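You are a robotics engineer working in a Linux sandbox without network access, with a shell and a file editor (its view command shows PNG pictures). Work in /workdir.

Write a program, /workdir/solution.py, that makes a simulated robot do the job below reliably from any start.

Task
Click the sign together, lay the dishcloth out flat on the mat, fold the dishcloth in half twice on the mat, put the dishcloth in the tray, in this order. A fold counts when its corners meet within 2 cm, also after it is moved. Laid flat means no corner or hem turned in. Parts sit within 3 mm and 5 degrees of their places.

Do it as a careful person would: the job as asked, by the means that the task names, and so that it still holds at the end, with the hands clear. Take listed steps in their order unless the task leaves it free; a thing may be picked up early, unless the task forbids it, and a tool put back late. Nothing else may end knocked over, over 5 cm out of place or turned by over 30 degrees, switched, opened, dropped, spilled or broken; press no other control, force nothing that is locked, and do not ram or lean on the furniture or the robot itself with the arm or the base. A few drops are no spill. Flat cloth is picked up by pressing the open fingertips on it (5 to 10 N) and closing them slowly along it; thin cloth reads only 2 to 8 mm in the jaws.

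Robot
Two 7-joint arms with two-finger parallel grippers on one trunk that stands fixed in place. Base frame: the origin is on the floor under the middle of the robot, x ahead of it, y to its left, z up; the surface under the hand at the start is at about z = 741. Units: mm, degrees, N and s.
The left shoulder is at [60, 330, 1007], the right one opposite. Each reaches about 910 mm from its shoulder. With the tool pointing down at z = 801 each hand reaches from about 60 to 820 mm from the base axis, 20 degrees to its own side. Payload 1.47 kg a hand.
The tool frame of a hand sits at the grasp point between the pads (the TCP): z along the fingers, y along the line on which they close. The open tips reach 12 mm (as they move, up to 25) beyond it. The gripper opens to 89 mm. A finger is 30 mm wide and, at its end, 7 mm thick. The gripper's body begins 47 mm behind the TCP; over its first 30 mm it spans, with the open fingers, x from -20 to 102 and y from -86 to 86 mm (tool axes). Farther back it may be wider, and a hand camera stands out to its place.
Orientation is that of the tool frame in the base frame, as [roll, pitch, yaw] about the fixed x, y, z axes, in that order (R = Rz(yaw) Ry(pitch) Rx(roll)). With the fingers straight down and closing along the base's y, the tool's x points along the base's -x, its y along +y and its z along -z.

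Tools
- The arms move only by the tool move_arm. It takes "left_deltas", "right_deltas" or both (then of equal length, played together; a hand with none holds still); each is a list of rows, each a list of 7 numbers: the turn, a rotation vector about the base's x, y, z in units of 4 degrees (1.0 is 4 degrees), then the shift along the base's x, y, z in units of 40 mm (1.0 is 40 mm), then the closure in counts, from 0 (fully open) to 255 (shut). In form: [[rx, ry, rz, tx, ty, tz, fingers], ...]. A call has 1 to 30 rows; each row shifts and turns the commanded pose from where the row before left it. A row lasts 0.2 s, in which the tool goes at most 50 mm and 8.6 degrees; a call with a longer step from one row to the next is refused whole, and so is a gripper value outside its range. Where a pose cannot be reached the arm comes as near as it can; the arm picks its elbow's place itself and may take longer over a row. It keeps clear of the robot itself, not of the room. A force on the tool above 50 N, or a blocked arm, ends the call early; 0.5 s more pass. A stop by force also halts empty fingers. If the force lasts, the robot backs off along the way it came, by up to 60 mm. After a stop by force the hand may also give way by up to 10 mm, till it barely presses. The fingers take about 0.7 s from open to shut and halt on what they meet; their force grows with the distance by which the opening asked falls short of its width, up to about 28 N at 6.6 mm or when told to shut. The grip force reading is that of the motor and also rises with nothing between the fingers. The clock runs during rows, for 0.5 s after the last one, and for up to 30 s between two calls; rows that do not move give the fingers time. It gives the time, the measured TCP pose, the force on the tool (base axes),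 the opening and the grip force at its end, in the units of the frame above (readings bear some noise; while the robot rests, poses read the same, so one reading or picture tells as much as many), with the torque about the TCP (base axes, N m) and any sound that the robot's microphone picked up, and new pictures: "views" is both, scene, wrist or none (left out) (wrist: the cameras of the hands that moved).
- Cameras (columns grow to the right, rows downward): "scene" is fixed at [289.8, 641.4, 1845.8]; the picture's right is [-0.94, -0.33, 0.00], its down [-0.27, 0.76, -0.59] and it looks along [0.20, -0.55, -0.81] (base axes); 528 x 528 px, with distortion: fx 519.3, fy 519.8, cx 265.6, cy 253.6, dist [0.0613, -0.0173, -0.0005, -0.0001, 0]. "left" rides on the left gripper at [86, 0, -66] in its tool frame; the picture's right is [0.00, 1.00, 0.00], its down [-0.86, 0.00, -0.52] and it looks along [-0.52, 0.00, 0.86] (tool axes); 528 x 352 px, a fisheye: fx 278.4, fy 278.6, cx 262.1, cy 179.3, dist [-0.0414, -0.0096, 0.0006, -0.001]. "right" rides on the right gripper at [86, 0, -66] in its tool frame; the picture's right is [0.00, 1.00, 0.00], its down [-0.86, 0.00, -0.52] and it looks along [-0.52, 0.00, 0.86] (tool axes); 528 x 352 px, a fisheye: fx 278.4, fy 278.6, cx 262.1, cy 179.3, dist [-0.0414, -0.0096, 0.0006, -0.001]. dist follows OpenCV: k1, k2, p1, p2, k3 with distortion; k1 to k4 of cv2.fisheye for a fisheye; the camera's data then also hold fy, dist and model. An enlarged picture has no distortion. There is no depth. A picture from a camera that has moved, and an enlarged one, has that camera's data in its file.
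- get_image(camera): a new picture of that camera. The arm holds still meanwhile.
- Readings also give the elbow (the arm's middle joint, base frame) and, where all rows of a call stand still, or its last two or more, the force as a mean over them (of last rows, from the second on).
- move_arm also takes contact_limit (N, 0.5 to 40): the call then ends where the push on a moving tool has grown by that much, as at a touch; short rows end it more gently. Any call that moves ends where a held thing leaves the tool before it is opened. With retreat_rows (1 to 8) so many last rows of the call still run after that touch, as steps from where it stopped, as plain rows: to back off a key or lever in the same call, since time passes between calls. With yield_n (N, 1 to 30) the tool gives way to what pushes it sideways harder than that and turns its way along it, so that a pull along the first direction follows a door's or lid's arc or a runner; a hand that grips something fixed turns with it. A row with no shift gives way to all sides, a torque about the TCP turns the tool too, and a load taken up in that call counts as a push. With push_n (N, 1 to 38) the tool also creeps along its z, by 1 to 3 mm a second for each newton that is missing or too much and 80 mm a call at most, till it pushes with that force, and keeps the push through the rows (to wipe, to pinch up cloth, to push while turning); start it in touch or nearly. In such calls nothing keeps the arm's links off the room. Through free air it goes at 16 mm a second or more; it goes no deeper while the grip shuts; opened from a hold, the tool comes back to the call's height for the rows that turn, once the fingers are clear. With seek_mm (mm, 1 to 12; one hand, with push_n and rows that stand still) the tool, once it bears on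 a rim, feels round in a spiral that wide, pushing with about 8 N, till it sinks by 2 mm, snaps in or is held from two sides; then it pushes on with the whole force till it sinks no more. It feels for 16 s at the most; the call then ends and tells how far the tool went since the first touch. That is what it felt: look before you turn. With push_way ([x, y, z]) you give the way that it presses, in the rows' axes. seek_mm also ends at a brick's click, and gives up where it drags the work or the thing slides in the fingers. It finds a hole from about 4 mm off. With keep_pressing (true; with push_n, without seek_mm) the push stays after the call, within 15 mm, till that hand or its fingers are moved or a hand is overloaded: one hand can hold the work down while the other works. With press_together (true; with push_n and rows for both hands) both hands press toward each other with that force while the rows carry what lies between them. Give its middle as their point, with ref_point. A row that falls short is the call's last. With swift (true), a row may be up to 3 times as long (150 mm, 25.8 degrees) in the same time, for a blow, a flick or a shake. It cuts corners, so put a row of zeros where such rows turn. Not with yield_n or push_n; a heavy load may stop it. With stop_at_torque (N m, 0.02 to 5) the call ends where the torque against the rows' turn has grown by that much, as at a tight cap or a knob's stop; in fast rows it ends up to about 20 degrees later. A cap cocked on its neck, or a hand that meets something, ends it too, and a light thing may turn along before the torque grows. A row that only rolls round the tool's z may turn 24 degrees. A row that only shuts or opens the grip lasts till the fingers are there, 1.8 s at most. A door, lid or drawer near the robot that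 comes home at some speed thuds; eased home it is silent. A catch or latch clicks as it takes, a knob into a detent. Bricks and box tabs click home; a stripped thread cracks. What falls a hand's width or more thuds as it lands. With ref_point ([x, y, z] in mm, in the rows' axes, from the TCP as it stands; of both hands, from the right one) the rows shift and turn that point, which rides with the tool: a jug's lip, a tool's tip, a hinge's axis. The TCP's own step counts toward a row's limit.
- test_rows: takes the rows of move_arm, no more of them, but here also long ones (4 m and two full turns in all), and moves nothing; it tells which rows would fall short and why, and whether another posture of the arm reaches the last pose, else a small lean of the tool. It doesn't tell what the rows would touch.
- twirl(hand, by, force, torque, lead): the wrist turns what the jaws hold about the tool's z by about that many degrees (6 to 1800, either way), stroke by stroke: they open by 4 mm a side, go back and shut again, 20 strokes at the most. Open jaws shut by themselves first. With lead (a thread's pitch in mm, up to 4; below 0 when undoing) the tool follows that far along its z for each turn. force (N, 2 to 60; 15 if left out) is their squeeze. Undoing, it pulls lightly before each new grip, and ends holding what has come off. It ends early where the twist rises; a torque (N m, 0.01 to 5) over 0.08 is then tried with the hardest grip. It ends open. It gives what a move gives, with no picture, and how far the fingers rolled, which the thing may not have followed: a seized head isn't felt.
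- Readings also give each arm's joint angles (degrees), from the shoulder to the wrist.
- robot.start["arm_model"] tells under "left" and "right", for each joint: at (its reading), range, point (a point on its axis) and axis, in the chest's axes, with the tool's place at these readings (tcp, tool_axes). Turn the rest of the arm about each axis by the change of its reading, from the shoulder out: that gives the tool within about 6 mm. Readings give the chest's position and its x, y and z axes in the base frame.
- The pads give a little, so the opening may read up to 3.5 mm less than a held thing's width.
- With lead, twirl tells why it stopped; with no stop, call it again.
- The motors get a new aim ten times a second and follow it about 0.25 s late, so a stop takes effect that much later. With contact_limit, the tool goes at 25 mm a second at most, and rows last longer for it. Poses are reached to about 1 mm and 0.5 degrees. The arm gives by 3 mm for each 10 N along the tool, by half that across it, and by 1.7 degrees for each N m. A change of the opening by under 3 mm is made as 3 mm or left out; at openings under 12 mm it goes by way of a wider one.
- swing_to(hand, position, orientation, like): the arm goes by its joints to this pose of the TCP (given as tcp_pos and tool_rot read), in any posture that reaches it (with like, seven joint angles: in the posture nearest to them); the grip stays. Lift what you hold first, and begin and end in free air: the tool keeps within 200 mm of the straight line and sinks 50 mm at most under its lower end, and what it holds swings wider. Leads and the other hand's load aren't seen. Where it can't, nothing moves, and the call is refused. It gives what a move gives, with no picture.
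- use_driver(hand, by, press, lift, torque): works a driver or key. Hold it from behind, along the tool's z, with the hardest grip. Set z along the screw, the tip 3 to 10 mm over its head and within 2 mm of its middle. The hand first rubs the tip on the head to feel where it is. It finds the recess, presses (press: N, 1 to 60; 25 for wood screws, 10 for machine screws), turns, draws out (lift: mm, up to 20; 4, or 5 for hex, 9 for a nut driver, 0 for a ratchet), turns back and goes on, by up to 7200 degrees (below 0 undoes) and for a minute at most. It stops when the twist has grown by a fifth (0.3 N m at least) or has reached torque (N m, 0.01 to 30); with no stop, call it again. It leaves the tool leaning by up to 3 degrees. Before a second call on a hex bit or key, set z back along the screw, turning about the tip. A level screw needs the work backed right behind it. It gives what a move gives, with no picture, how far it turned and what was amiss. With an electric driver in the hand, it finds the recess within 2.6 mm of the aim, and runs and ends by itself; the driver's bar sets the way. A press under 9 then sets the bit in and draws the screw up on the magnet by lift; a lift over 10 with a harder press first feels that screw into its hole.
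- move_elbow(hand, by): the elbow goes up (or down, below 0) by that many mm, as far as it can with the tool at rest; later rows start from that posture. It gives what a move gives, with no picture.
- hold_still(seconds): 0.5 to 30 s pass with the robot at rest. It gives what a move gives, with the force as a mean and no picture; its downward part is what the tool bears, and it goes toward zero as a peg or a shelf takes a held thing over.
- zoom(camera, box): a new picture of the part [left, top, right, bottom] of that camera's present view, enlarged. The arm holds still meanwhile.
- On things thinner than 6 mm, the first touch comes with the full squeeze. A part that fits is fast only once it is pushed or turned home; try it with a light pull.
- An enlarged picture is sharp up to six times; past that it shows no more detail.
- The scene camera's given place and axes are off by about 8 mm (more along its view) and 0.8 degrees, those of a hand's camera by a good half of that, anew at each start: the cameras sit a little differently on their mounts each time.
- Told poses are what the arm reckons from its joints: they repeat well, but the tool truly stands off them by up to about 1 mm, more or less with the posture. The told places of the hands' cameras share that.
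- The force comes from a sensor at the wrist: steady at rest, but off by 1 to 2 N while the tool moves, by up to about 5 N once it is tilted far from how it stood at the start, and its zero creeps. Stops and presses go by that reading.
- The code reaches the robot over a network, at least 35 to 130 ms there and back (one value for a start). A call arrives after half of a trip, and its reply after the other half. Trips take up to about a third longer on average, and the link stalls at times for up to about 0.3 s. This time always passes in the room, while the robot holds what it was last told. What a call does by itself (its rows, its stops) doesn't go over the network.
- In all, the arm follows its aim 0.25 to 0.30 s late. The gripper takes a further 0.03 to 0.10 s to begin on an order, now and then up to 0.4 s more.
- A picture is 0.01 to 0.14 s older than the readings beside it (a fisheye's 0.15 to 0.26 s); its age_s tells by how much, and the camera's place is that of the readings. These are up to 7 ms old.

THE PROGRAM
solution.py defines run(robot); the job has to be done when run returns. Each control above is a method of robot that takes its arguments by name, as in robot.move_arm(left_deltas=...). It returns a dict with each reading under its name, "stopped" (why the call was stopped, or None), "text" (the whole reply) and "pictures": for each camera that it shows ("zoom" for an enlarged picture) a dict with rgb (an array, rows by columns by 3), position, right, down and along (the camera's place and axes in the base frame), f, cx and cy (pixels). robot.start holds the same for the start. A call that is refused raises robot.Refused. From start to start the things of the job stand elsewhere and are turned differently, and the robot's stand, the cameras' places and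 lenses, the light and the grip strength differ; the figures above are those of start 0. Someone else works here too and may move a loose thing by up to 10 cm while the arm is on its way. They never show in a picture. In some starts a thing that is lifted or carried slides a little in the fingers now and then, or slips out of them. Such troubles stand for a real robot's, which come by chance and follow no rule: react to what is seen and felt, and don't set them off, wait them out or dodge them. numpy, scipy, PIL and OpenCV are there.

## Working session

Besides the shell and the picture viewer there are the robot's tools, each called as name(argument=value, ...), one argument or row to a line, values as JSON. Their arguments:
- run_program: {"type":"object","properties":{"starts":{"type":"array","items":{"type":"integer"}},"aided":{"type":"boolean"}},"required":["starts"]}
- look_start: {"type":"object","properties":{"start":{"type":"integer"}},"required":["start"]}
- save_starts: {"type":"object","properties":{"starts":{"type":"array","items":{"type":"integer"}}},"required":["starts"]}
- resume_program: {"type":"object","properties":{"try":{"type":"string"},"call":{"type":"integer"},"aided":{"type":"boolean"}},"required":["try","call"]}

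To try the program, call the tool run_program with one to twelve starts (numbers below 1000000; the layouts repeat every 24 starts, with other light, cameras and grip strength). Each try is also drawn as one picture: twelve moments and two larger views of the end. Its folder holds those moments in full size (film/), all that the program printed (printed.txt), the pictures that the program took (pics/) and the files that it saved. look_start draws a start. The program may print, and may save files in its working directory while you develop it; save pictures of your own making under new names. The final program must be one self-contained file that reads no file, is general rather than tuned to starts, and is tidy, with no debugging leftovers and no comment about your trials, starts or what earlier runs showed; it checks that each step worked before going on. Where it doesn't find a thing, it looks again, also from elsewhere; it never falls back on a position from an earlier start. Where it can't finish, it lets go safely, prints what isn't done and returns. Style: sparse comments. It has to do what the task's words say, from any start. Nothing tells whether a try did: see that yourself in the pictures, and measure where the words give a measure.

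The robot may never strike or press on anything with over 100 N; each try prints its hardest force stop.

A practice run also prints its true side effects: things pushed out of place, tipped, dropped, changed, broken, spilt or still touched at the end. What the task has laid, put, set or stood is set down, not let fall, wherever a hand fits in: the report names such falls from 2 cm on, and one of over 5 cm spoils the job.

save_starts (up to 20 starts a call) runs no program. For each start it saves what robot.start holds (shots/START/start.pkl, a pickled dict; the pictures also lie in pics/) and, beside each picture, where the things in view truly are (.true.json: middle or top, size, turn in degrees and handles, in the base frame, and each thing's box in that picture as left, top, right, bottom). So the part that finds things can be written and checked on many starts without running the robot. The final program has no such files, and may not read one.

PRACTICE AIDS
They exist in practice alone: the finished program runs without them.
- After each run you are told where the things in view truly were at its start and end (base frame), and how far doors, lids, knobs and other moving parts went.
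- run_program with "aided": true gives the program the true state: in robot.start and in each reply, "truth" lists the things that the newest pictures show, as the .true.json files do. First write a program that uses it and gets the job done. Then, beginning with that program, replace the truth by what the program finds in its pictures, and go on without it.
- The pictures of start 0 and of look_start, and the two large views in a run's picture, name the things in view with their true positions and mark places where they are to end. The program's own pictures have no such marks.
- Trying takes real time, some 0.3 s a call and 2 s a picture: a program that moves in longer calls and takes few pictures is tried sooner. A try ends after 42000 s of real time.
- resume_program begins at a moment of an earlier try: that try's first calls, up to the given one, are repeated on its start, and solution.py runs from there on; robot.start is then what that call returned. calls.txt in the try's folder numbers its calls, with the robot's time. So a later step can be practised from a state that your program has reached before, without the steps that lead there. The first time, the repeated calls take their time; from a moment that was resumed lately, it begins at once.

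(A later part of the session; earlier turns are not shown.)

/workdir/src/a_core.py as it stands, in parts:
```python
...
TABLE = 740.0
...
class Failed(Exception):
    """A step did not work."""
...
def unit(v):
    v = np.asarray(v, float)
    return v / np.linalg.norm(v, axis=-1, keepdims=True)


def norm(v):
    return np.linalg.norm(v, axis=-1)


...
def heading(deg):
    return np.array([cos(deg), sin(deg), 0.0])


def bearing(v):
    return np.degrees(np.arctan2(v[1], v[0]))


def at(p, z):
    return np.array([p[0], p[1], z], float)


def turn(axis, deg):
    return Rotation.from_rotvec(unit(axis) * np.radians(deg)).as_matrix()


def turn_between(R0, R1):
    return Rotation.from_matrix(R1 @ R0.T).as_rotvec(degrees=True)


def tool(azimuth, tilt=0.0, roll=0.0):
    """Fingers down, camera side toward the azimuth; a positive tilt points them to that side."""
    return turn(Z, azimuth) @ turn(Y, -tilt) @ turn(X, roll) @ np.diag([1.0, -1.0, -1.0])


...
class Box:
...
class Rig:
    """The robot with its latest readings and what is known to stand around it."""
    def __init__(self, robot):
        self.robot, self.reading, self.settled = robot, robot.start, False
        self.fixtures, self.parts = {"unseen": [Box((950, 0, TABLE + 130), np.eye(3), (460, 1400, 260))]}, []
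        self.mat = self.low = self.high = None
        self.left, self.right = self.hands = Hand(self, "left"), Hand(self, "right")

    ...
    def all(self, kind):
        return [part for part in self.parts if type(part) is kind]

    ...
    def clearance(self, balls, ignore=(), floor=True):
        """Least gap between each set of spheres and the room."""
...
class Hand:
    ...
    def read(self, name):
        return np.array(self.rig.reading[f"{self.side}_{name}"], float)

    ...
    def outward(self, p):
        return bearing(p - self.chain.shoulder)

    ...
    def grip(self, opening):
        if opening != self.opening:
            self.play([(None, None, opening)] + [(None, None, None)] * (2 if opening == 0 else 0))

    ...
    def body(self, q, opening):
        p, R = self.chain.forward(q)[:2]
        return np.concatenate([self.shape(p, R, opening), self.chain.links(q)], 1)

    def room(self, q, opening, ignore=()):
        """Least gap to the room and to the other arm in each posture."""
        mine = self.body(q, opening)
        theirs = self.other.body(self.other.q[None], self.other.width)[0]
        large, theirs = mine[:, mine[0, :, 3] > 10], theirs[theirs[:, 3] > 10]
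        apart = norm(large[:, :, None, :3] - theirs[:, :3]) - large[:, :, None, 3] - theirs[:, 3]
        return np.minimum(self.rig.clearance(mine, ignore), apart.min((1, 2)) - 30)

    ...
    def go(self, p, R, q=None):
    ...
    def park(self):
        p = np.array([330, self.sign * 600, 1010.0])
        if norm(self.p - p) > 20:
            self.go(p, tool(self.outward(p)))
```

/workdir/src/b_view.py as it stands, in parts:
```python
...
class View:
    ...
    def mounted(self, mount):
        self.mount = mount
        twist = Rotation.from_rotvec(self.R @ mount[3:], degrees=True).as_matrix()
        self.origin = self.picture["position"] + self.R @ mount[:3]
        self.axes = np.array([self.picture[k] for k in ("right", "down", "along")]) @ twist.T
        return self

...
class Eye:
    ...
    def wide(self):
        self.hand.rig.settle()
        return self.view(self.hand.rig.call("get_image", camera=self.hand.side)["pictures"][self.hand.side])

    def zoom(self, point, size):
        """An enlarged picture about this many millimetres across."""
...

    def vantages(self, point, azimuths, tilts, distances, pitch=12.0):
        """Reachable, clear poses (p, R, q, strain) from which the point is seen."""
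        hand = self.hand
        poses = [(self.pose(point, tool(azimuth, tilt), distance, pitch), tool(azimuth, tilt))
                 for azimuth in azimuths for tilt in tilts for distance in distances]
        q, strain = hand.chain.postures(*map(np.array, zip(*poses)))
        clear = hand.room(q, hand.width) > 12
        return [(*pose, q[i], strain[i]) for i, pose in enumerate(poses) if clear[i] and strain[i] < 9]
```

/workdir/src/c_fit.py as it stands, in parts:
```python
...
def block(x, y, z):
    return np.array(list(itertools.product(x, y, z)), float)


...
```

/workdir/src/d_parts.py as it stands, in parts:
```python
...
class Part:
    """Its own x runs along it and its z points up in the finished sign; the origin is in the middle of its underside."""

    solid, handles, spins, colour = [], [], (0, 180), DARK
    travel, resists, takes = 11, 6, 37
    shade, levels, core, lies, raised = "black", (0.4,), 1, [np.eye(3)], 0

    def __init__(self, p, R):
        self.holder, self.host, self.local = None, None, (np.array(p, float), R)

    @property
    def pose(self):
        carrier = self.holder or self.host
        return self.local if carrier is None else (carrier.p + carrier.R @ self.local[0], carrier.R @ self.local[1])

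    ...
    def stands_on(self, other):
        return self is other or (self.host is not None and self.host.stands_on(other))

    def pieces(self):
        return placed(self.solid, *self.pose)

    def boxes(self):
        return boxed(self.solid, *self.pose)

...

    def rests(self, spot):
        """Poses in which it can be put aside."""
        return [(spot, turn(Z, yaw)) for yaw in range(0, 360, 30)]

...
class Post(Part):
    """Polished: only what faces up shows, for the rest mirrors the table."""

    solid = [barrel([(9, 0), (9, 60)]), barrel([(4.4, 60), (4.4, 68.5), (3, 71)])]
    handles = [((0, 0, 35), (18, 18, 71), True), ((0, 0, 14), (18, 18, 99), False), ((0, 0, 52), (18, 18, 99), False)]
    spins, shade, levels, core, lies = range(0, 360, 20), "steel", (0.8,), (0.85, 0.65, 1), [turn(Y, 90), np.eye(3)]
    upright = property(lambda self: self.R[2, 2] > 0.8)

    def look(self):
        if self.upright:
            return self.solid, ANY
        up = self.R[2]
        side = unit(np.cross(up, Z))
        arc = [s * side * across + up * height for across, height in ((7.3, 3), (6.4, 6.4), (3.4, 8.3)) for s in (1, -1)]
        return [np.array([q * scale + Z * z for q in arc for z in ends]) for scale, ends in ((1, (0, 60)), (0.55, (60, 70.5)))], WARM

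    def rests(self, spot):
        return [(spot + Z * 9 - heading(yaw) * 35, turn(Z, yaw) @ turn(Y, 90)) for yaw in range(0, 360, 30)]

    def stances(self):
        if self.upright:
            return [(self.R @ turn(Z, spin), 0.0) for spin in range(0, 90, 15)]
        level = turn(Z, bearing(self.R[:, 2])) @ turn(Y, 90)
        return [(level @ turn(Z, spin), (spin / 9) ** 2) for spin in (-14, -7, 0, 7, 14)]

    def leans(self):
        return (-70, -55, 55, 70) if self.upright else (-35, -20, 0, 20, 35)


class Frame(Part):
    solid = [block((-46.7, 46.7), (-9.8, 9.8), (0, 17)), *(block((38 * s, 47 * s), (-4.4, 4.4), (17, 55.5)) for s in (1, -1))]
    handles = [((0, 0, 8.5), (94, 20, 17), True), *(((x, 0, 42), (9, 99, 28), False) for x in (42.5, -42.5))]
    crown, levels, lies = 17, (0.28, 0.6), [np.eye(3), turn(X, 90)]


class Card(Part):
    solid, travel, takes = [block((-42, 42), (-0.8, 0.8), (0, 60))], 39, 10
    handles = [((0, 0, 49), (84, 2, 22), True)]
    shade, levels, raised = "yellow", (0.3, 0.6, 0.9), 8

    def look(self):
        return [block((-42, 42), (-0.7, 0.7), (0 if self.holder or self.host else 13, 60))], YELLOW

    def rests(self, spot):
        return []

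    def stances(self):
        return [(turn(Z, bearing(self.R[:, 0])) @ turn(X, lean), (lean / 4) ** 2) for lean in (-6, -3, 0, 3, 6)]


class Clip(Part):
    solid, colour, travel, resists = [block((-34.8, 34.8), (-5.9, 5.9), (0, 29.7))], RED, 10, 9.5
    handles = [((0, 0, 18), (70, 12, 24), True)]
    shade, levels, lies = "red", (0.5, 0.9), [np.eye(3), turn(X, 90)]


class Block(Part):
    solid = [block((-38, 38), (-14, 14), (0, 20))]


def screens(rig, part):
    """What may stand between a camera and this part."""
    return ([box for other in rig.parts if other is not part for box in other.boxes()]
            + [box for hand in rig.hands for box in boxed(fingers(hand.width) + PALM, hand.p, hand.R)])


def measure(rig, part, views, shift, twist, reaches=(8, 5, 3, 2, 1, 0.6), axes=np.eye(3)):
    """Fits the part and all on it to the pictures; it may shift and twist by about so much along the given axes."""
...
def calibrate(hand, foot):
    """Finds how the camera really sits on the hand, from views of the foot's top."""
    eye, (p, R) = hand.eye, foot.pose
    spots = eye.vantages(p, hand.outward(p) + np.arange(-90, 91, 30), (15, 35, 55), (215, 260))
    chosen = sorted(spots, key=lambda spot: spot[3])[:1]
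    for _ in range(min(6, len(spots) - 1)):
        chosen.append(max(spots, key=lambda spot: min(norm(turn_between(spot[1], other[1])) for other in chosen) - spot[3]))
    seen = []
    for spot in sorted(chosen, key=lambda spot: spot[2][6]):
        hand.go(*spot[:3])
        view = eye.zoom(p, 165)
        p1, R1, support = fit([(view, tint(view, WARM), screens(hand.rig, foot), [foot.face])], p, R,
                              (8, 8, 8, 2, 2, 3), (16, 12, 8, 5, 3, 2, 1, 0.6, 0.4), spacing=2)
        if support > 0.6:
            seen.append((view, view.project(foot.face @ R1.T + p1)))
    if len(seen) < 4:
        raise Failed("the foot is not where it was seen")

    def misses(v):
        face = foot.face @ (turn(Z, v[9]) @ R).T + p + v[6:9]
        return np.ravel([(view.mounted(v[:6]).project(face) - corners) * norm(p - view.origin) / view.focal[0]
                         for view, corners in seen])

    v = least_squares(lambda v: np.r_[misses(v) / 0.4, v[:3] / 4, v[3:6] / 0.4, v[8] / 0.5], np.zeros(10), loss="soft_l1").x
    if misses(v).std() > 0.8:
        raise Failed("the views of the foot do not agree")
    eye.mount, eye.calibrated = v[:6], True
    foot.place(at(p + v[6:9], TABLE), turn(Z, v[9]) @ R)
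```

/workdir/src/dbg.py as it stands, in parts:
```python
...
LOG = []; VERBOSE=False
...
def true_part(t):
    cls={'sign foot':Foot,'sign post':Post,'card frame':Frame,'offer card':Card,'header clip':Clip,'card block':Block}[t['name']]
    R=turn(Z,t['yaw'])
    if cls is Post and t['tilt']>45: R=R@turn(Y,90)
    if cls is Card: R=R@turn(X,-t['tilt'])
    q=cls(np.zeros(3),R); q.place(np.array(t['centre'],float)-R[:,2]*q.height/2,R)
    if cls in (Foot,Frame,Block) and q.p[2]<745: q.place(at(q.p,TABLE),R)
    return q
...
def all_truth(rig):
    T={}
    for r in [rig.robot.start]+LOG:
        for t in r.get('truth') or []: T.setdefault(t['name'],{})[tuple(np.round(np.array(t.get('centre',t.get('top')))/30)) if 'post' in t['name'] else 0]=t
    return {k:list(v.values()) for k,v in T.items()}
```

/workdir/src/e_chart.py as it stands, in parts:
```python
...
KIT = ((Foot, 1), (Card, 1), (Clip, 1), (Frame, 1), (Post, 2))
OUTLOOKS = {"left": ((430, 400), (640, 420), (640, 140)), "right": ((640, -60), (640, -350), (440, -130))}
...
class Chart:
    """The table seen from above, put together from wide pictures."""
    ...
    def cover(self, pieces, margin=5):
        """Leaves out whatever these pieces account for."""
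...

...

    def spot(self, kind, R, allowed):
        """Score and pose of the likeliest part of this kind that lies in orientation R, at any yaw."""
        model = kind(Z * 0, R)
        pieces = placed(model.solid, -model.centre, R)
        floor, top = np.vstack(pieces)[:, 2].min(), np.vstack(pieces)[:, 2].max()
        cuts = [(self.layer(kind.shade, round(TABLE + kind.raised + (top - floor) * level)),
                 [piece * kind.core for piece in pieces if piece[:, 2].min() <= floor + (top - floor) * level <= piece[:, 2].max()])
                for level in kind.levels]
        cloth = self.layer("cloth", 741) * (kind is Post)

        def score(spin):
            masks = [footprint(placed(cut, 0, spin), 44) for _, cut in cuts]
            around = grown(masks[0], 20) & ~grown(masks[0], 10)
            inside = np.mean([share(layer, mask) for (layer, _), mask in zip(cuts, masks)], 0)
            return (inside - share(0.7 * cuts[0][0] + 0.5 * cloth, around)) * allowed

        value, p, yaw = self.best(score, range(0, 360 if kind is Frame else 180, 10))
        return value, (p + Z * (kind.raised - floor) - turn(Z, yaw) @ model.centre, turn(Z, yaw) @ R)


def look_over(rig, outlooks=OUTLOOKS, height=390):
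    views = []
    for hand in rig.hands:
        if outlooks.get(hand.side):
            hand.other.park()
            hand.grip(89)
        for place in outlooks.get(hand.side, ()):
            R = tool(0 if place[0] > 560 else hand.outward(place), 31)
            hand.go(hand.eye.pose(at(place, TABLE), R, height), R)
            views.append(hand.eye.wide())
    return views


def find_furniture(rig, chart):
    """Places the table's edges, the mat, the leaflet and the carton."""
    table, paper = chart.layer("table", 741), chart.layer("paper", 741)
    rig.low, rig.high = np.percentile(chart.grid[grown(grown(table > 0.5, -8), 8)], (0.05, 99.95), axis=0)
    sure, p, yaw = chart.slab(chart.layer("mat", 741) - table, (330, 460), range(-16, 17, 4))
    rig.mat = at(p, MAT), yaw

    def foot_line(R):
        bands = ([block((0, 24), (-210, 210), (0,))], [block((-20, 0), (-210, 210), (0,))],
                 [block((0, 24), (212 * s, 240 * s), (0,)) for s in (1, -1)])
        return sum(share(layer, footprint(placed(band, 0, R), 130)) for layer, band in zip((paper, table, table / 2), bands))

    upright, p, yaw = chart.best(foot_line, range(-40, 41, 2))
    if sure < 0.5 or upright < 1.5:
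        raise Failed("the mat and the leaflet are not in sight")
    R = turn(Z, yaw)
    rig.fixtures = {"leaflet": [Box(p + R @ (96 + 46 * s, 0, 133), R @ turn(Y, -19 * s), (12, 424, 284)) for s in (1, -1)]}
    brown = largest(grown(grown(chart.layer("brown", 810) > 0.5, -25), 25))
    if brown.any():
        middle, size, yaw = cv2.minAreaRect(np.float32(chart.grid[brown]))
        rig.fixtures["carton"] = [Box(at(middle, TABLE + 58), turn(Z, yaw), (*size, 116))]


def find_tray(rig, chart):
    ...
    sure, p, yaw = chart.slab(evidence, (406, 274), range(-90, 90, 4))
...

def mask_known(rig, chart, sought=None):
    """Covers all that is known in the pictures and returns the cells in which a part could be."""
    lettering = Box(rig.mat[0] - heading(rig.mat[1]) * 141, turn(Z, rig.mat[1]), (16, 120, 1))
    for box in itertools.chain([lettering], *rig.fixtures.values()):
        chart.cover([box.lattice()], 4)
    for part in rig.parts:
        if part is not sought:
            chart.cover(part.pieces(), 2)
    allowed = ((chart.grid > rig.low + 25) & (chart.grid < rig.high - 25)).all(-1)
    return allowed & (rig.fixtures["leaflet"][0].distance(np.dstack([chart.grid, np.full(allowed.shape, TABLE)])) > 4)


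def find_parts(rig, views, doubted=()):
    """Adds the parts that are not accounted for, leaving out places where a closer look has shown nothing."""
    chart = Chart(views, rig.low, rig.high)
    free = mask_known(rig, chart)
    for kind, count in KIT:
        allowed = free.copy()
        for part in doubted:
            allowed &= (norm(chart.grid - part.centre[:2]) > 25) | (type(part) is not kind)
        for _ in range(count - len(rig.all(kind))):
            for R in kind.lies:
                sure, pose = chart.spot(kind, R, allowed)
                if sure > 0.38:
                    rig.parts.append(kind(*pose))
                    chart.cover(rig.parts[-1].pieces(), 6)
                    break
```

```bash
cd /workdir && cat src/f_plan.py src/g_sign.py src/dbg.py dev/e39.py; cat tmp/lib.py tmp/tdet.py
```

```text
# ---------------------------------------------------------------- choosing grips

HOVER = 50.0


def compose(pose, local):
    return pose[0] + pose[1] @ local[0], pose[1] @ local[1]


def opening_for(width):
    return float(np.clip(width + 15, 28, 89))


def effort(hand, grips, poses, part=None):
    """How hard each grip is in each pose, infinite if impossible: as the part is taken, or as the given part is held."""
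    cost, free = np.full((len(grips), len(poses)), np.inf), []
    for (i, grip), (j, pose) in itertools.product(enumerate(grips), enumerate(poses)):
        p, R = compose(pose, grip.hold if part else grip.take)
        if norm(p - 240 * R[:, 2] - hand.chain.shoulder) > 760 or R[2, 2] > -0.1:
            continue
        balls = hand.shape(p + np.outer((0, 0.4, 1), Z * HOVER), np.tile(R, (3, 1, 1)), opening_for(grip.width))
        above = balls[0, :, 2] - balls[0, :, 3] - TABLE
        gap = hand.rig.clearance(balls, [part], floor=False).min()
        if gap > 2 and above.min() > -1 and above[balls[0, :, 3] > 8].min() > 5:
            free.append((i, j, p, R, max(0, 6 - gap) / 2))
    if free:
        i, j, p, R, tight = map(np.array, zip(*free))
        q, strain = hand.chain.postures(p, R)
        strain = np.maximum(strain, hand.chain.solve(p + Z * HOVER, R, q, relax=0)[1])
        clear = hand.rig.clearance(hand.chain.links(q), [part]) > 10
        cost[i, j] = np.where((strain < 25) & clear, strain + tight, np.inf)
    return cost


def best_few(hand, grips, cost, count):
    order = np.argsort(cost)[:min(count, np.isfinite(cost).sum())]
    return hand, [grips[i] for i in order], np.array(cost)[order]


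def cheapest(ways, poses, part):
    """For each pose, the (cost, hand, grip) that brings the part there best."""
    best = [(np.inf, None, None)] * len(poses)
    for hand, grips, cost in ways:
        total = effort(hand, grips, poses, part) + cost[:, None]
        for j in range(len(poses) if grips else 0):
            if total[:, j].min() < best[j][0]:
                best[j] = total[:, j].min(), hand, grips[total[:, j].argmin()]
    return best


def plan(rig, part, seat, spot):
    """Hand, grip, pose and whether that is the seat; if not, it is a pose on the spot from which the seat is in reach."""
    seats = [(seat[0], seat[1] @ turn(Z, spin)) for spin in part.spins]
    grips = part.grips()
    costs = [(hand, effort(hand, grips, [part.pose])[:, 0] + [grip.drawback for grip in grips]) for hand in rig.hands]
    firm = [best_few(hand, grips, np.where([grip.firm for grip in grips], cost, np.inf), 20) for hand, cost in costs]
    plans = [(*way, pose, True) for way, pose in zip(cheapest(firm, seats, part), seats)]
    rests = part.rests(spot)
    if min(way[0] for way in plans) > 9 and rests:
        finals = [grip for grip in type(part)(*rests[0]).grips() if grip.firm and grip.drawback < 2]
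        onward = [best_few(hand, finals, effort(hand, finals, seats, part).min(1) + [grip.drawback for grip in finals], 4)
                  for hand in rig.hands]
        first = cheapest([best_few(hand, grips, cost, 8) for hand, cost in costs], rests, part)
        for (cost, hand, grip), then, pose in zip(first, cheapest(onward, rests, part), rests):
            plans.append((0.6 * (cost + then[0]) + 5, hand, grip, pose, False))
    best = min(plans, key=lambda way: way[0])
    if best[0] > 60:
        raise Failed(f"no hand can take the {part.name}")
    return best[1:]


# ---------------------------------------------------------------- handling the parts

def inspect(rig, part):
    """Measures a loose part from close by."""
    for hand in sorted(rig.hands, key=lambda hand: norm(part.p - hand.chain.shoulder)):
        hand.other.park()
        spots = hand.eye.vantages(part.centre, hand.outward(part.p) + np.array([-35, 0, 35]), (20, 35, 50), (240,))
        for spot in sorted(spots, key=lambda spot: spot[3] + 8 * (1 + spot[1][2, 2]))[:2]:
            hand.go(*spot[:3])
            if settle_on(rig, part, [hand.eye.zoom(part.centre, 150)], 8):
                return
    raise Failed(f"the {part.name} is not where it was seen")


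def settle_on(rig, part, views, reach):
    """Fits a part that rests on the table."""
    lean = 3 if part.name == "card" else 0
    return measure(rig, part, views, (reach, reach, 0.3), (lean, 0, reach), [r for r in (12, 8, 5, 3, 2, 1, 0.6) if r <= 1.5 * reach],
                   turn(Z, bearing(part.R[:, 0]))) > 0.4


def pick(hand, part, grip):
    p, R = compose(part.pose, grip.take)
    hand.other.park()
    hand.grip(opening_for(grip.width))
    hand.go(p + Z * HOVER, R)
    if not settle_on(hand.rig, part, [hand.eye.zoom(part.centre, 130)], 4):
        raise Failed(f"the {part.name} has been moved")
    p, R = compose(part.pose, grip.take)
    hand.move(p + Z * 35, R, rest=1)
    hand.play(hand.line(p, step=5), contact_limit=5)
    if hand.p[2] < p[2] + 3:
        hand.grip(0)
    if not -4.5 < hand.width - grip.width < 2.5 or hand.width < 0.3:
        hand.grip(opening_for(grip.width))
        hand.move(hand.aim_p + Z * HOVER)
        raise Failed(f"the {part.name} was not gripped")
    R = hand.R @ grip.hold[1].T
    part.place(hand.p - R @ grip.hold[0], R, holder=hand)
    hand.held, hand.squeezed = part, float(hand.width)
    hand.move(hand.aim_p + Z * 18, step=4)
    hand.move(hand.aim_p + Z * (HOVER - 18), step=12)


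def still_held(hand):
    if hand.width < hand.squeezed - min(2, hand.squeezed / 2):
        part, hand.held = hand.held, None
        hand.rig.parts.remove(part)
        raise Failed(f"the {part.name} slipped out of the fingers")


def tool_for(hand, pose):
    """The pose of the tool that brings the held part to this pose."""
    p, R = hand.held.local
    return pose[0] - pose[1] @ R.T @ p, pose[1] @ R.T


def let_go(hand, pose, host=None):
    hand.grip(opening_for(hand.squeezed))
    part, hand.held = hand.held, None
    part.place(*pose, host=host)
    top = max(piece[:, 2].max() for piece in part.pieces())
    hand.move(at(hand.aim_p, max(hand.aim_p[2] + HOVER, top + 40)), step=12)


def set_down(hand, pose):
    p, R = tool_for(hand, pose)
    hand.go(p + Z * HOVER, R)
    still_held(hand)
    hand.move(p + Z * 14)
    hand.play(hand.line(p - Z * 3, step=3), contact_limit=2.5)
    let_go(hand, pose)


def watch(hand, point):
    """Brings the other camera to look at the point along this hand's closing line; returns the cameras that see it."""
    watcher = hand.other
    watcher.grip(89)
    spots = watcher.eye.vantages(point, watcher.outward(point) + np.arange(-60, 61, 20), (50, 65, 78), (270, 340), 8)
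    arm = hand.body(hand.q[None], hand.width)[0]
    arm = arm[arm[:, 3] > 10]

    def drawback(spot):
        camera = spot[0] + spot[1] @ watcher.eye.place
        line = np.linspace(camera, point, 12)[:-1, None]
        gap = (norm(line - arm[:, :3]) - arm[:, 3]).min()
        return (spot[3] + 12 * (1 - abs(unit(point - camera) @ hand.R[:, 1])) + max(0, 30 - gap) / 4
                + max(0, 45 - watcher.room(spot[2][None], 89)[0]) / 4)

    for spot in sorted(spots, key=drawback)[:3]:
        try:
            watcher.go(*spot[:3])
            return [hand.eye, watcher.eye]
        except Failed:
            continue
    return [hand.eye]


def sight_in(hand, eyes, foot, host):
    """Measures the held part and the sign with both cameras."""
    rig, part = hand.rig, hand.held
    views = [eye.zoom(part.centre, 140) for eye in eyes]
    measure(rig, part, views, (4, 0.5, 4), (0.3, 4, 0.3), axes=hand.R)
    views = [eye.zoom((foot.centre + host.centre) / 2, 170 + host.p[2] - TABLE) for eye in eyes]
    if not settle_on(rig, foot, views, 6):
        raise Failed("the foot has been moved")
    if host is not foot:
        views = [eye.zoom(host.centre, 140) for eye in eyes]
        measure(rig, host, views, (0.7, 0.7, 0.7), (0.7, 0.3, 0.5), (3, 2, 1, 0.6), host.R)


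def click_in(hand, foot, host, seat):
    """Fits the held part into its seat, which is given in the host's frame."""
    part = hand.held
    p, R = tool_for(hand, compose(host.pose, seat))
    hand.go(p + Z * HOVER, R)
    still_held(hand)
    eyes = watch(hand, (part.centre + compose(host.pose, seat)[0]) / 2)
    print('eyes', len(eyes))
    sight_in(hand, eyes, foot, host)
    pose = compose(host.pose, seat)
    p, R = tool_for(hand, pose)
    for along, across in ((0, 0), (0, 1), (0, -1), (1.3, 0), (-1.3, 0), (0, 2), (0, -2)):
        hand.home_in(p + host.R @ (along, across, 0) + Z * (part.travel + 5), R)
        zero = hand.force
        hand.play(hand.line(hand.aim_p - Z * (part.travel + 6), step=2), contact_limit=3)
        print(part.name, along, across, 'left', hand.p - p, hand.force)
        if hand.p[2] > p[2] + part.resists:
            bear_down(hand, zero, 6, p[2])
            print('  pushed', hand.p - p, hand.force)
        if hand.p[2] < p[2] + part.resists:
            break
    else:
        raise Failed(f"the {part.name} does not go in")
    home = bear_down(hand, zero, part.takes, p[2] - 5)
    let_go(hand, pose, host)
    if not home:
        press_home(hand.rig, part)


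def bear_down(hand, zero, limit, lowest):
    """Pushes straight down till a click is heard or the limit is reached, then eases off; tells whether it got so far.

    Under load the arm gives outward and pitches, which would jam the part; each step takes that back.
    """
    p, R, aim_R, home = hand.p, hand.R, hand.aim_R, False
    way = -Z - 0.27 * heading(hand.outward(p))
    for _ in range(20):
        sideways = at(0.3 * (hand.force - zero) + (p - hand.p) * (0.3 if hand.held else 1), 0)
        step = (hand.aim_p + min(3.5, limit / 3) * way + sideways, R @ hand.R.T @ hand.aim_R, None)
        stopped = hand.play([step, (None, None, None)])
        print('     ', (hand.p - p).round(1), (hand.force - zero).round(1), stopped or '', 'snap' if 'snap' in hand.rig.reading['text'] else '')
        home = "snap" in hand.rig.reading["text"] or (hand.force - zero)[2] > limit
        if home or stopped or hand.p[2] < lowest:
            break
    hand.play(hand.line(hand.p, aim_R, rows=4))
    return home


def press_home(rig, part):
    """Presses on the part from above with shut fingers."""
    top = part.p + part.R[:, 2] * part.crown
    poses = [(top - R[:, 2] * tip(0), R) for R in (tool(bearing(part.R[:, 0]) + spin) for spin in (0, 180))]
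    strains = [(hand.chain.postures(*pose)[1][0], hand, pose) for hand in rig.hands for pose in poses]
    _, hand, (p, R) = min(strains, key=lambda way: way[0])
    hand.other.park()
    hand.go(p + Z * (part.height - part.crown + 30), R)
    hand.grip(0)
    hand.home_in(p + Z * 14, R)
    zero = hand.force
    hand.play(hand.line(hand.aim_p - Z * 17, step=3), contact_limit=3)
    print('press left', hand.p - p)
    home = bear_down(hand, zero, 38, p[2] - 6)
    hand.move(p + Z * (part.height - part.crown + 30))
    return home

# ======== development only
import pickle, time
np.set_printoptions(precision=2, suppress=True, linewidth=200)
LOG = []; VERBOSE=False
_call = Rig.call
def _logged(self, control, **a):
    r = _call(self, control, **a); LOG.append(r); return r
Rig.call = _logged
def show(h, tag=''):
    r = h.rig.reading; s = h.side
    extra = ' / '.join(l for l in r['text'].split('\n') if l and not l.startswith(('left_', 'right_', 'chest', 'time', 'left joints', 'right joints')))
    print(tag, '#%d' % len(LOG), 't', r['time'], s[0], r[s + '_tcp_pos'], r[s + '_tool_rot'], 'F', r[s + '_ft_force'], 'T', r[s + '_wrist_torque'], 'w', r[s + '_gripper_width'], 'q', np.round(r[s + '_joint angles']).astype(int).tolist(), extra)
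def truth(rig, name, say=True):
    for r in LOG[::-1] + [rig.robot.start]:
        t = [t for t in r.get('truth') or [] if t['name'] == name]
        if t:
            if say: print('  T', name, [(k.get('centre', k.get('top')), k.get('yaw'), k.get('tilt'), k.get('foot_top_z')) for k in t])
            return t
def dzoom(h, P, size):
    p, R = h.p, h.R
    Q = np.array([[0, 1, 0], [-.8567, 0, -.5158], [-.5158, 0, .8567]]) @ (R.T @ (P - p) - [86, 0, -66])
    r = np.hypot(Q[0], Q[1]) + 1e-9; th = np.arctan2(r, Q[2]); d = th * (1 - .0414 * th ** 2)
    u = 278 * d * Q[:2] / r + [264, 176]; hw = min(174, size / 2 / norm(Q) * 278); u = np.clip(u, hw, [528 - hw, 352 - hw])
    return h.rig.call('zoom', camera=h.side, box=[int(u[0] - hw), int(u[1] - hw), int(u[0] + hw), int(u[1] + hw)])['pictures']['zoom']
def dlook(P, yaw, elev, dist):
    R = tool(yaw, 90 - elev + 31)
    return np.array(P) - R @ [-.5158, 0, .8567] * dist - R @ [86, 0, -66], R
def nextcfg():
    L = open('/workdir/dev/cfgs.txt').read().strip().split('\n'); open('/workdir/dev/cfgs.txt', 'w').write('\n'.join(L[1:]) + '\n'); print('CFG', L[0]); return eval('dict(%s)' % L[0])
def true_part(t):
    cls={'sign foot':Foot,'sign post':Post,'card frame':Frame,'offer card':Card,'header clip':Clip,'card block':Block}[t['name']]
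    R=turn(Z,t['yaw'])
    if cls is Post and t['tilt']>45: R=R@turn(Y,90)
    if cls is Card: R=R@turn(X,-t['tilt'])
    q=cls(np.zeros(3),R); q.place(np.array(t['centre'],float)-R[:,2]*q.height/2,R)
    if cls in (Foot,Frame,Block) and q.p[2]<745: q.place(at(q.p,TABLE),R)
    return q
def true_scene(rig,T):
    M=np.array(T['mat'][0]['top']); F=at(M+[225,100,0],740)
    rig.parts=[Foot(F,turn(Z,-90))]+[true_part(t) for n in ('sign post','card frame','offer card','header clip') for t in T[n]]
    c=T['offer card'][0]; rig.parts.append(Block(at(np.array(c['centre'])-heading(c['yaw']+90)*1.5,TABLE),turn(Z,c['yaw'])))
    t=T['show tray'][0]; rig.fixtures['tray']=[Box(at(t['top'],771),turn(Z,t['yaw']),(275,407,63))]
    t=T['leaflet'][0] if 'leaflet' in T else dict(centre=F+[185,30,0],yaw=-90)
    c=np.array(t['centre'],float); R=turn(Z,t['yaw'])
    rig.fixtures['leaflet']=[Box(at(c,873)+R@[0,s*46,0],R@turn(X,s*19),(420,10,282)) for s in (1,-1)]
    return M
_measure=measure; SHOTS=[]; KEEP=True
def measure(rig,part,views,*a,**k):
    p0,R0=part.centre,part.R; before=part.pose; s=_measure(rig,part,views,*a,**k)
    if KEEP: pickle.dump(dict(name=part.name,before=before,after=part.pose,held=bool(part.holder),a=a,k=k,screens=[(b.centre,b.R,b.half*2) for b in screens(rig,part)],views=[({**v.picture,'rgb':cv2.imencode('.png',v.picture['rgb'])[1]},v.p,v.R,v.width,v.mount) for v in views]),open('m%03d.pkl'%len(SHOTS),'wb'))
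    print('  meas #%d'%len(LOG),part.name,'sup %.2f'%s,part.centre.round(1),'d',(part.centre-p0).round(1),turn_between(R0,part.R).round(1))
    for v in views:
        im=(255*(v.rgb/255)**.7).astype(np.uint8); pts=np.vstack([outline(v,placed(m.look()[0],*m.pose),screens(rig,m),2)[0] for m in rig.parts if m.stands_on(part)])
        for u in v.project(pts): cv2.circle(im,tuple((u*8).round().astype(int).tolist()),11,(0,255,0),-1,shift=3)
        cv2.putText(im,'%d %s %.2f'%(len(LOG),part.name,s),(5,30),0,1,(255,0,255),2); cv2.imwrite('m%03d.jpg'%len(SHOTS),im[...,::-1]); SHOTS.append(0)
    return s
def all_truth(rig):
    T={}
    for r in [rig.robot.start]+LOG:
        for t in r.get('truth') or []: T.setdefault(t['name'],{})[tuple(np.round(np.array(t.get('centre',t.get('top')))/30)) if 'post' in t['name'] else 0]=t
    return {k:list(v.values()) for k,v in T.items()}
def run(robot):
    rig=Rig(robot); L,Rr=rig.hands
    Rr.park()
    for h in (L,Rr):
        R=tool(0,31); h.go(h.eye.pose(at((640,h.sign*170),TABLE),R,390),R); h.eye.wide(); h.park()
    M=true_scene(rig,all_truth(rig)); foot=rig.parts[0]
    for h in (L,Rr): h.other.park(); calibrate(h,foot); print(h.eye.mount.round(2).tolist(),foot.p)
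    post1,post2,frame,card,clip=rig.parts[1:6]
    for part,host,seat in ((post1,foot,(32,0,14)),(post2,foot,(-32,0,14)),(frame,foot,(0,0,74)),(card,frame,(0,0,17)),(clip,card,(0,0,50))):
        while not part.host:
            inspect(rig,part)
            hand,grip,pose,final=plan(rig,part,compose(host.pose,(np.array(seat,float),np.eye(3))),M+[0,-40,0])
            print('PLAN #%d'%len(LOG),part.name,hand.side,final)
            pick(hand,part,grip); print('width',hand.width)
            if final: click_in(hand,foot,host,(np.array(seat,float),host.R.T@pose[1]))
            else: set_down(hand,pose)
            hand.other.eye.wide(); truth(rig,{'post':'sign post','frame':'card frame','card':'offer card','clip':'header clip'}[part.name])
    for h in (L,Rr): h.park()
import glob,pickle
exec(''.join(open(f).read() for f in sorted(glob.glob('/workdir/src/[a-z]_*.py')))+open('/workdir/src/dbg.py').read())
class Fake:
    def __init__(s,n): s.start=pickle.load(open(f'/workdir/shots/{n}/start.pkl','rb'))
def survey(n):
    d=glob.glob(f'/workdir/runs/04[45]_start{n+24}/out.pkl')[0]; o=pickle.load(open(d,'rb'))
    T={}
    for t in o.pop('truth'): T.setdefault(t['name'],[]).append(t)
    return {k:View(*v) for k,v in o.items()},T
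def save(name,ims,cols,W=1600):
    ims=[np.clip(i,0,255).astype(np.uint8) for i in ims]; ims=[cv2.cvtColor(i,cv2.COLOR_GRAY2RGB) if i.ndim==2 else i for i in ims]
    h=max(i.shape[0] for i in ims); w=max(i.shape[1] for i in ims); out=np.zeros((h*((len(ims)+cols-1)//cols),w*cols,3),np.uint8)
    for k,i in enumerate(ims): out[h*(k//cols):,w*(k%cols):][:i.shape[0],:i.shape[1]]=i
    if out.shape[1]>W: out=cv2.resize(out,(W,out.shape[0]*W//out.shape[1]),interpolation=cv2.INTER_AREA)
    cv2.imwrite('/workdir/tmp/'+name,out[...,::-1])
def closeups(n):
    o=pickle.load(open(f'/workdir/runs/046_start{n}/out.pkl','rb')); return {k:View(*v) for k,v in o.items()}
def overlay(v,pieces,hidden=None,g=.6,sp=1.5):
    im=(255*(v.rgb/255)**g).astype(np.uint8).copy()
    pts,nr=outline(v,pieces,hidden or [],sp)
    for u in v.project(pts): cv2.circle(im,tuple((u*8).round().astype(int).tolist()),9,(255,255,0),-1,shift=3)
    return im
def dark(v): return -np.log(cv2.GaussianBlur(v.rgb[...,2],(0,0),.8)+12)
import json
def picview(f,mount,width=89):
    j=json.load(open(f[:-3]+'json')); pic={k:(np.array(v) if not isinstance(v,str) else v) for k,v in j.items()}; pic['rgb']=cv2.imread(f)[...,::-1]
    A=np.array([j[k] for k in ('right','down','along')]); R=A.T@np.array([[0,1,0],[-cos(31.1),0,-sin(31.1)],[-sin(31.1),0,cos(31.1)]])
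    return View(pic,pic['position']-R@[86,0,-66],R,width,np.array(mount))
exec(open('/workdir/tmp/lib.py').read())
import sys
VERBOSE=len(sys.argv)>2
NAMES={'foot':'sign foot','post':'sign post','frame':'card frame','card':'offer card','clip':'header clip'}
_spot=Chart.spot; SC=[]
def spot(s,kind,R,al): r=_spot(s,kind,R,al); SC.append((kind,r)); return r
Chart.spot=spot
for n in eval(sys.argv[1]):
    t0=time.time(); V,T=survey(n); c=Chart([v for k,v in V.items() if k[1]=='survey']); out=[]; rig=Rig(Fake(0)); SC.clear()
    find_furniture(rig,c); find_tray(rig,c); find_parts(rig,c.views)
    for q in rig.parts:
        ts=[true_part(t) for t in T.get(NAMES[q.name],[])]
        sc=[r[0] for k,r in SC if k is type(q) and norm(k(*r[1]).centre-q.centre)<.01][0]
        if not ts: out.append('%s %.2f ??'%(q.name,sc)); continue
        t=min(ts,key=lambda t:norm(t.centre-q.centre)); ax=2 if q.name=='post' else 0
        d=norm(t.centre-q.centre); a=np.degrees(np.arccos(min(1,abs(t.R[:,ax]@q.R[:,ax]))))
        out.append('%s %.2f %.0f/%.0f%s'%(q.name,sc,d,a,' !!' if d>20 or a>15 or (ax==0 and q.R[2,2]<.9) else ''))
    print(n,' | '.join(out),'missing',6-len(rig.parts),'carton' in rig.fixtures,'%.1fs'%(time.time()-t0))
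    if VERBOSE: c=Chart(c.views); IMS=globals().get('IMS',[]); IMS.append((np.dstack([c.layer('steel',754),c.layer('black',756),c.layer('table',741)*.5])*255)[::-1,::-1]); print([t['centre'] for t in T['sign post']+T['card frame']],T['mat'][0]['top'])
if VERBOSE: save('a.png',IMS,2,1520)
```

```bash
cd /workdir && python3 - <<'EOF'
import re
def sub(f,a,b,n=1):
    s=open(f).read(); assert a in s,(f,a); open(f,'w').write(s.replace(a,b,n))
f='src/d_parts.py'
sub(f,'''    shade, levels, core, lies, raised = "black", (0.4,), 1, [np.eye(3)], 0
''','''    shade, levels, core, lies, raised, facing = "black", (0.4,), 1, [(np.eye(3), 0)], 0, 0
''')
sub(f,'''        self.holder, self.host, self.local = None, None, (np.array(p, float), R)
''','''        self.holder, self.host, self.local, self.confirmed = None, None, (np.array(p, float), R), False
''')
sub(f,'''    def rests(self, spot):
        """Poses in which it can be put aside."""''','''    def guesses(self):
        """The poses that a rough sighting leaves open."""
        return [(self.p + self.R @ shift, self.R) for shift in (0 * Y, 5 * Y, -5 * Y)]

    def rests(self, spot):
        """Poses in which it can be put aside."""''')
sub(f,'''[turn(Y, 90), np.eye(3)]
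''','''[(turn(Y, 90), 0), (np.eye(3), 0)]
''')
sub(f,'''    def rests(self, spot):
        return [(spot + Z * 9''','''    def guesses(self):
        ways = [self.R] if self.upright else [self.R, turn(Z, 180) @ self.R]
        return [(self.centre - R[:, 2] * back, R) for R in ways for back in ((35.5,) if self.upright else (27, 35.5))]

    def rests(self, spot):
        return [(spot + Z * 9''')
sub(f,'''(0.28, 0.6), [np.eye(3), turn(X, 90)]''','''(0.28, 0.6), [(np.eye(3), 0), (turn(X, 90), 0.15)]''')
sub(f,'''(0.5, 0.9), [np.eye(3), turn(X, 90)]''','''(0.5, 0.9), [(np.eye(3), 0), (turn(X, 90), 0.15)]''')
sub(f,'''    shade, levels, raised = "yellow", (0.3, 0.6, 0.9), 8''','''    shade, levels, raised, facing = "yellow", (0.3, 0.6, 0.9), 8, 0.5''')
sub(f,'''class Block(Part):
    solid = [block((-38, 38), (-14, 14), (0, 20))]


''','')
sub(f,'''    return ([box for other in rig.parts if other is not part for box in other.boxes()]
''','''    return ([box for other in rig.parts if other is not part for box in other.boxes()] + rig.fixtures.get("block", [])
''')
f='src/e_chart.py'
s=open(f).read()
a=s.index('def find_parts'); s=s[:a]+'''def find_parts(rig, views):
    """Adds the parts that are not accounted for, leaving out places where a closer look has shown nothing."""
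    chart = Chart(views, rig.low, rig.high)
    free = mask_known(rig, chart)
    for kind, count in KIT:
        allowed = free.copy()
        for part in rig.doubted:
            allowed &= (norm(chart.grid - part.centre[:2]) > 30) | (type(part) is not kind)
        for _ in range(count - len(rig.all(kind))):
            sure, pose = chart.find(kind, allowed)
            if sure > 0.38:
                rig.parts.append(kind(*pose))
                chart.cover(rig.parts[-1].pieces(), 6)


def settle_on(rig, part, views, reach):
    """Fits a part that rests on the table; returns the share of its outline that the pictures confirm."""
    lean = 3 if part.name == "card" else 0
    return measure(rig, part, views, (reach, reach, 0.3), (lean, 0, reach),
                   [r for r in (12, 8, 5, 3, 2, 1, 0.6) if r <= 1.5 * reach], turn(Z, bearing(part.R[:, 0])))


def recognise(rig, part, eye):
    """Searches for the part around its last place and measures it."""
    kind, before = type(part), part.pose
    chart = Chart([eye.wide()], part.centre - 170, part.centre + 170)
    nearness = np.clip(1.1 - norm(chart.grid - part.centre[:2]) / 400, 0, 1)
    sure, (p, R) = chart.find(kind, mask_known(rig, chart, part) * nearness)
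    if sure < 0.25:
        return False
    sighting = kind(p, R @ turn(Z, 180) if kind is Foot and R[:, 0] @ part.R[:, 0] < 0 else R)
    view, fits = eye.zoom(sighting.centre, 170), []
    for guess in sighting.guesses():
        part.place(*guess)
        fits.append((settle_on(rig, part, [view], 6), part.pose))
    support, pose = max(fits, key=lambda way: way[0])
    part.confirmed = support > 0.55
    part.place(*(pose if part.confirmed else before))
    if part.confirmed and kind is Card:
        rig.fixtures["block"] = [Box(at(part.p, TABLE + 10), turn(Z, bearing(part.R[:, 0])), (76, 28, 20))]
    return part.confirmed


def inspect(rig, part):
    """Looks at a part from close by, from several places if need be; tells whether it is there."""
    hands = sorted((hand for hand in rig.hands if not hand.held), key=lambda hand: norm(part.p - hand.chain.shoulder))
    tried = []
    for hand in hands:
        spots = hand.eye.vantages(part.centre, hand.outward(part.p) + np.arange(-70, 71, 35), (20, 35, 50), (250,), alone=True)

        def drawback(spot):
            ray = unit(part.centre - spot[0] - spot[1] @ hand.eye.place)
            return (spot[3] + 8 * (1 + ray[2]) + 12 * abs(abs(ray @ part.R[:, 1]) - part.facing)
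                    + sum(max(0, 40 - norm(turn_between(R, spot[1]))) for R in tried) / 4)

        for _ in range(min(len(spots), 3 - len(tried))):
            spot = min(spots, key=drawback)
            tried.append(spot[1])
            hand.other.park()
            hand.grip(89)
            hand.go(*spot[:3])
            if recognise(rig, part, hand.eye):
                return True
    return False


def take_stock(rig, views, kinds):
    """Finds parts in the wide pictures and keeps those of these kinds only if a closer look bears them out."""
    for _ in range(4):
        find_parts(rig, views)
        wrong = [part for kind in kinds for part in rig.all(kind) if not (part.confirmed or inspect(rig, part))]
        rig.doubted += wrong
        rig.parts = [part for part in rig.parts if part not in wrong]
        if not wrong:
            return


def survey(rig):
    """Charts the table and calibrates both cameras on the sign's foot."""
    views = {}
    for shift in (0, 60, -60):
        views.update(look_over(rig, shift))
        try:
            chart = Chart(list(views))
            find_furniture(rig, chart)
            find_tray(rig, chart)
            take_stock(rig, list(views), [Foot])
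            for foot, hand in itertools.product(rig.all(Foot), rig.hands):
                if not hand.eye.calibrated:
                    calibrate(hand, foot)
        except Failed as why:
            print(f"Looking again: {why}.")
        if all(hand.eye.calibrated for hand in rig.hands):
            break
        rig.parts, rig.doubted = [], []
    else:
        raise Failed("the things on the table were not found")
    chart = Chart([view.mounted(eye.mount) for view, eye in views.items()])
    find_furniture(rig, chart)
    find_tray(rig, chart)
    rig.parts = rig.all(Foot)
    take_stock(rig, chart.views, [kind for kind, _ in KIT])
'''
s=s.replace('''    def spot(self, kind, R, allowed):
''','''    def find(self, kind, allowed):
        found = [(self.spot(kind, R, allowed), handicap) for R, handicap in kind.lies]
        return max(found, key=lambda way: way[0][0] - way[1])[0]

    def spot(self, kind, R, allowed):
''')
a=s.index('def look_over'); b=s.index('def find_furniture')
s=s[:a]+'''def look_over(rig, shift=0):
    """Wide pictures of the whole table, each with the camera that took it."""
    views = {}
    for hand in rig.hands:
        hand.other.park()
        hand.grip(89)
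        for place in OUTLOOKS[hand.side]:
            place = at(place, TABLE) + shift * Y - abs(shift) * X
            R = tool(0 if place[0] > 560 else hand.outward(place), 31)
            hand.go(hand.eye.pose(place, R, 390), R)
            views[hand.eye.wide()] = hand.eye
    return views


'''+s[b:]
s=s.replace('''        if part is not sought:
            chart.cover''','''        if not part.stands_on(sought):
            chart.cover''')
s=s.replace('''    for box in itertools.chain([lettering], *rig.fixtures.values()):
''','''    for box in itertools.chain([lettering], *(boxes for name, boxes in rig.fixtures.items()
                                              if name != "block" or type(sought) is not Card)):
''')
open(f,'w').write(s)
sub('src/a_core.py','''        self.mat = self.low = self.high = None
''','''        self.mat, self.low, self.high, self.doubted = None, None, None, []
''')
sub('src/a_core.py','''    def room(self, q, opening, ignore=()):
        """Least gap to the room and to the other arm in each posture."""
        mine = self.body(q, opening)
''','''    def room(self, q, opening, ignore=(), alone=False):
        """Least gap to the room and, unless that is going to make way, to the other arm in each posture."""
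        mine = self.body(q, opening)
        if alone:
            return self.rig.clearance(mine, ignore)
''')
sub('src/b_view.py','distances, pitch=12.0):','distances, pitch=12.0, alone=False):')
sub('src/b_view.py','hand.room(q, hand.width) > 12','hand.room(q, 89, alone=alone) > 12')
sub('src/d_parts.py','''    eye, (p, R) = hand.eye, foot.pose
''','''    eye, (p, R) = hand.eye, foot.pose
    hand.other.park()
''')
f='src/g_sign.py'
s=open(f).read()
a=s.index('def inspect'); b=s.index('def pick')
s=s[:a]+s[b:]
s=s.replace("if not settle_on(hand.rig, part, [hand.eye.zoom(part.centre, 130)], 4):","if settle_on(hand.rig, part, [hand.eye.zoom(part.centre, 130)], 4) < 0.45:")
s=s.replace("if not settle_on(rig, foot, views, 6):","if settle_on(rig, foot, views, 6) < 0.45:")
open(f,'w').write(s)
EOF
cat mk.sh ms.sh; cat > dev/e40.py <<'EOF'
NAMES={'foot':'sign foot','post':'sign post','frame':'card frame','card':'offer card','clip':'header clip'}
def report(rig):
    T=all_truth(rig); out=[]
    for q in rig.parts:
        ts=[true_part(t) for t in T.get(NAMES[q.name],[])]
        if not ts: out.append('%s ??'%q.name); continue
        t=min(ts,key=lambda t:norm(t.centre-q.centre)); ax=2 if q.name=='post' else 0
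        d=norm(t.centre-q.centre); c=t.R[:,ax]@q.R[:,ax]; a=np.degrees(np.arccos(min(1,c if ax==2 else abs(c))))
        out.append('%s %.1f/%.1f%s'%(q.name,d,a,' !!' if d>4 or a>4 else ''))
    print('RESULT',' | '.join(out),'missing',6-len(rig.parts),'doubted',[(q.name,q.centre.round()) for q in rig.doubted],'mat',(rig.mat[0]-T['mat'][0]['top']).round(1),rig.mat[1],'calls',len(LOG))
_rec=recognise
def recognise(rig,part,eye):
    global MUTE
    MUTE=[]; ok=_rec(rig,part,eye); print(' rec #%d'%len(LOG),part.name,ok,np.round(MUTE,2),part.centre.round()); MUTE=None
    return ok
def run(robot):
    rig=Rig(robot); survey(rig); report(rig)
EOF
python3 - <<'EOF'
f='/workdir/src/dbg.py'; s=open(f).read()
s=s.replace("_measure=measure; SHOTS=[]; KEEP=True","_measure=measure; SHOTS=[]; KEEP=False; MUTE=None")
s=s.replace("    print('  meas #%d'%len(LOG)","    if MUTE is not None: MUTE.append(s)\n    else: print('  meas #%d'%len(LOG)")
s=s.replace(",'card block':Block}","}").replace("(Foot,Frame,Block)","(Foot,Frame)")
s=s.replace("rig.parts.append(Block(at(np.array(c['centre'])-heading(c['yaw']+90)*1.5,TABLE),turn(Z,c['yaw'])))","rig.fixtures['block']=[Box(at(np.array(c['centre'])-heading(c['yaw']+90)*1.5,TABLE+10),turn(Z,c['yaw']),(76,28,20))]")
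open(f,'w').write(s)
EOF
./mk.sh e40; sed -i 's/find_parts(rig,c.views)/find_parts(rig,c.views)/' tmp/tdet.py; nproc
```

```text
#!/bin/bash
cd /workdir; cat src/[a-z]_*.py src/dbg.py dev/$1.py > solution.py
#!/bin/bash
# ms.sh rundir cols from to
cd /workdir; python3 - "$@" <<'P'
import sys,glob,cv2,numpy as np
exec(open('/workdir/tmp/lib.py').read())
a=sys.argv[1:]; fs=sorted(glob.glob(f'runs/{a[0]}/m[0-9]*.jpg'))[int(a[2]) if len(a)>2 else 0:int(a[3]) if len(a)>3 else None]
save('a.png',[cv2.imread(f)[...,::-1] for f in fs],int(a[1]),int(a[4]) if len(a)>4 else 1800); print(len(fs))
P
2
```

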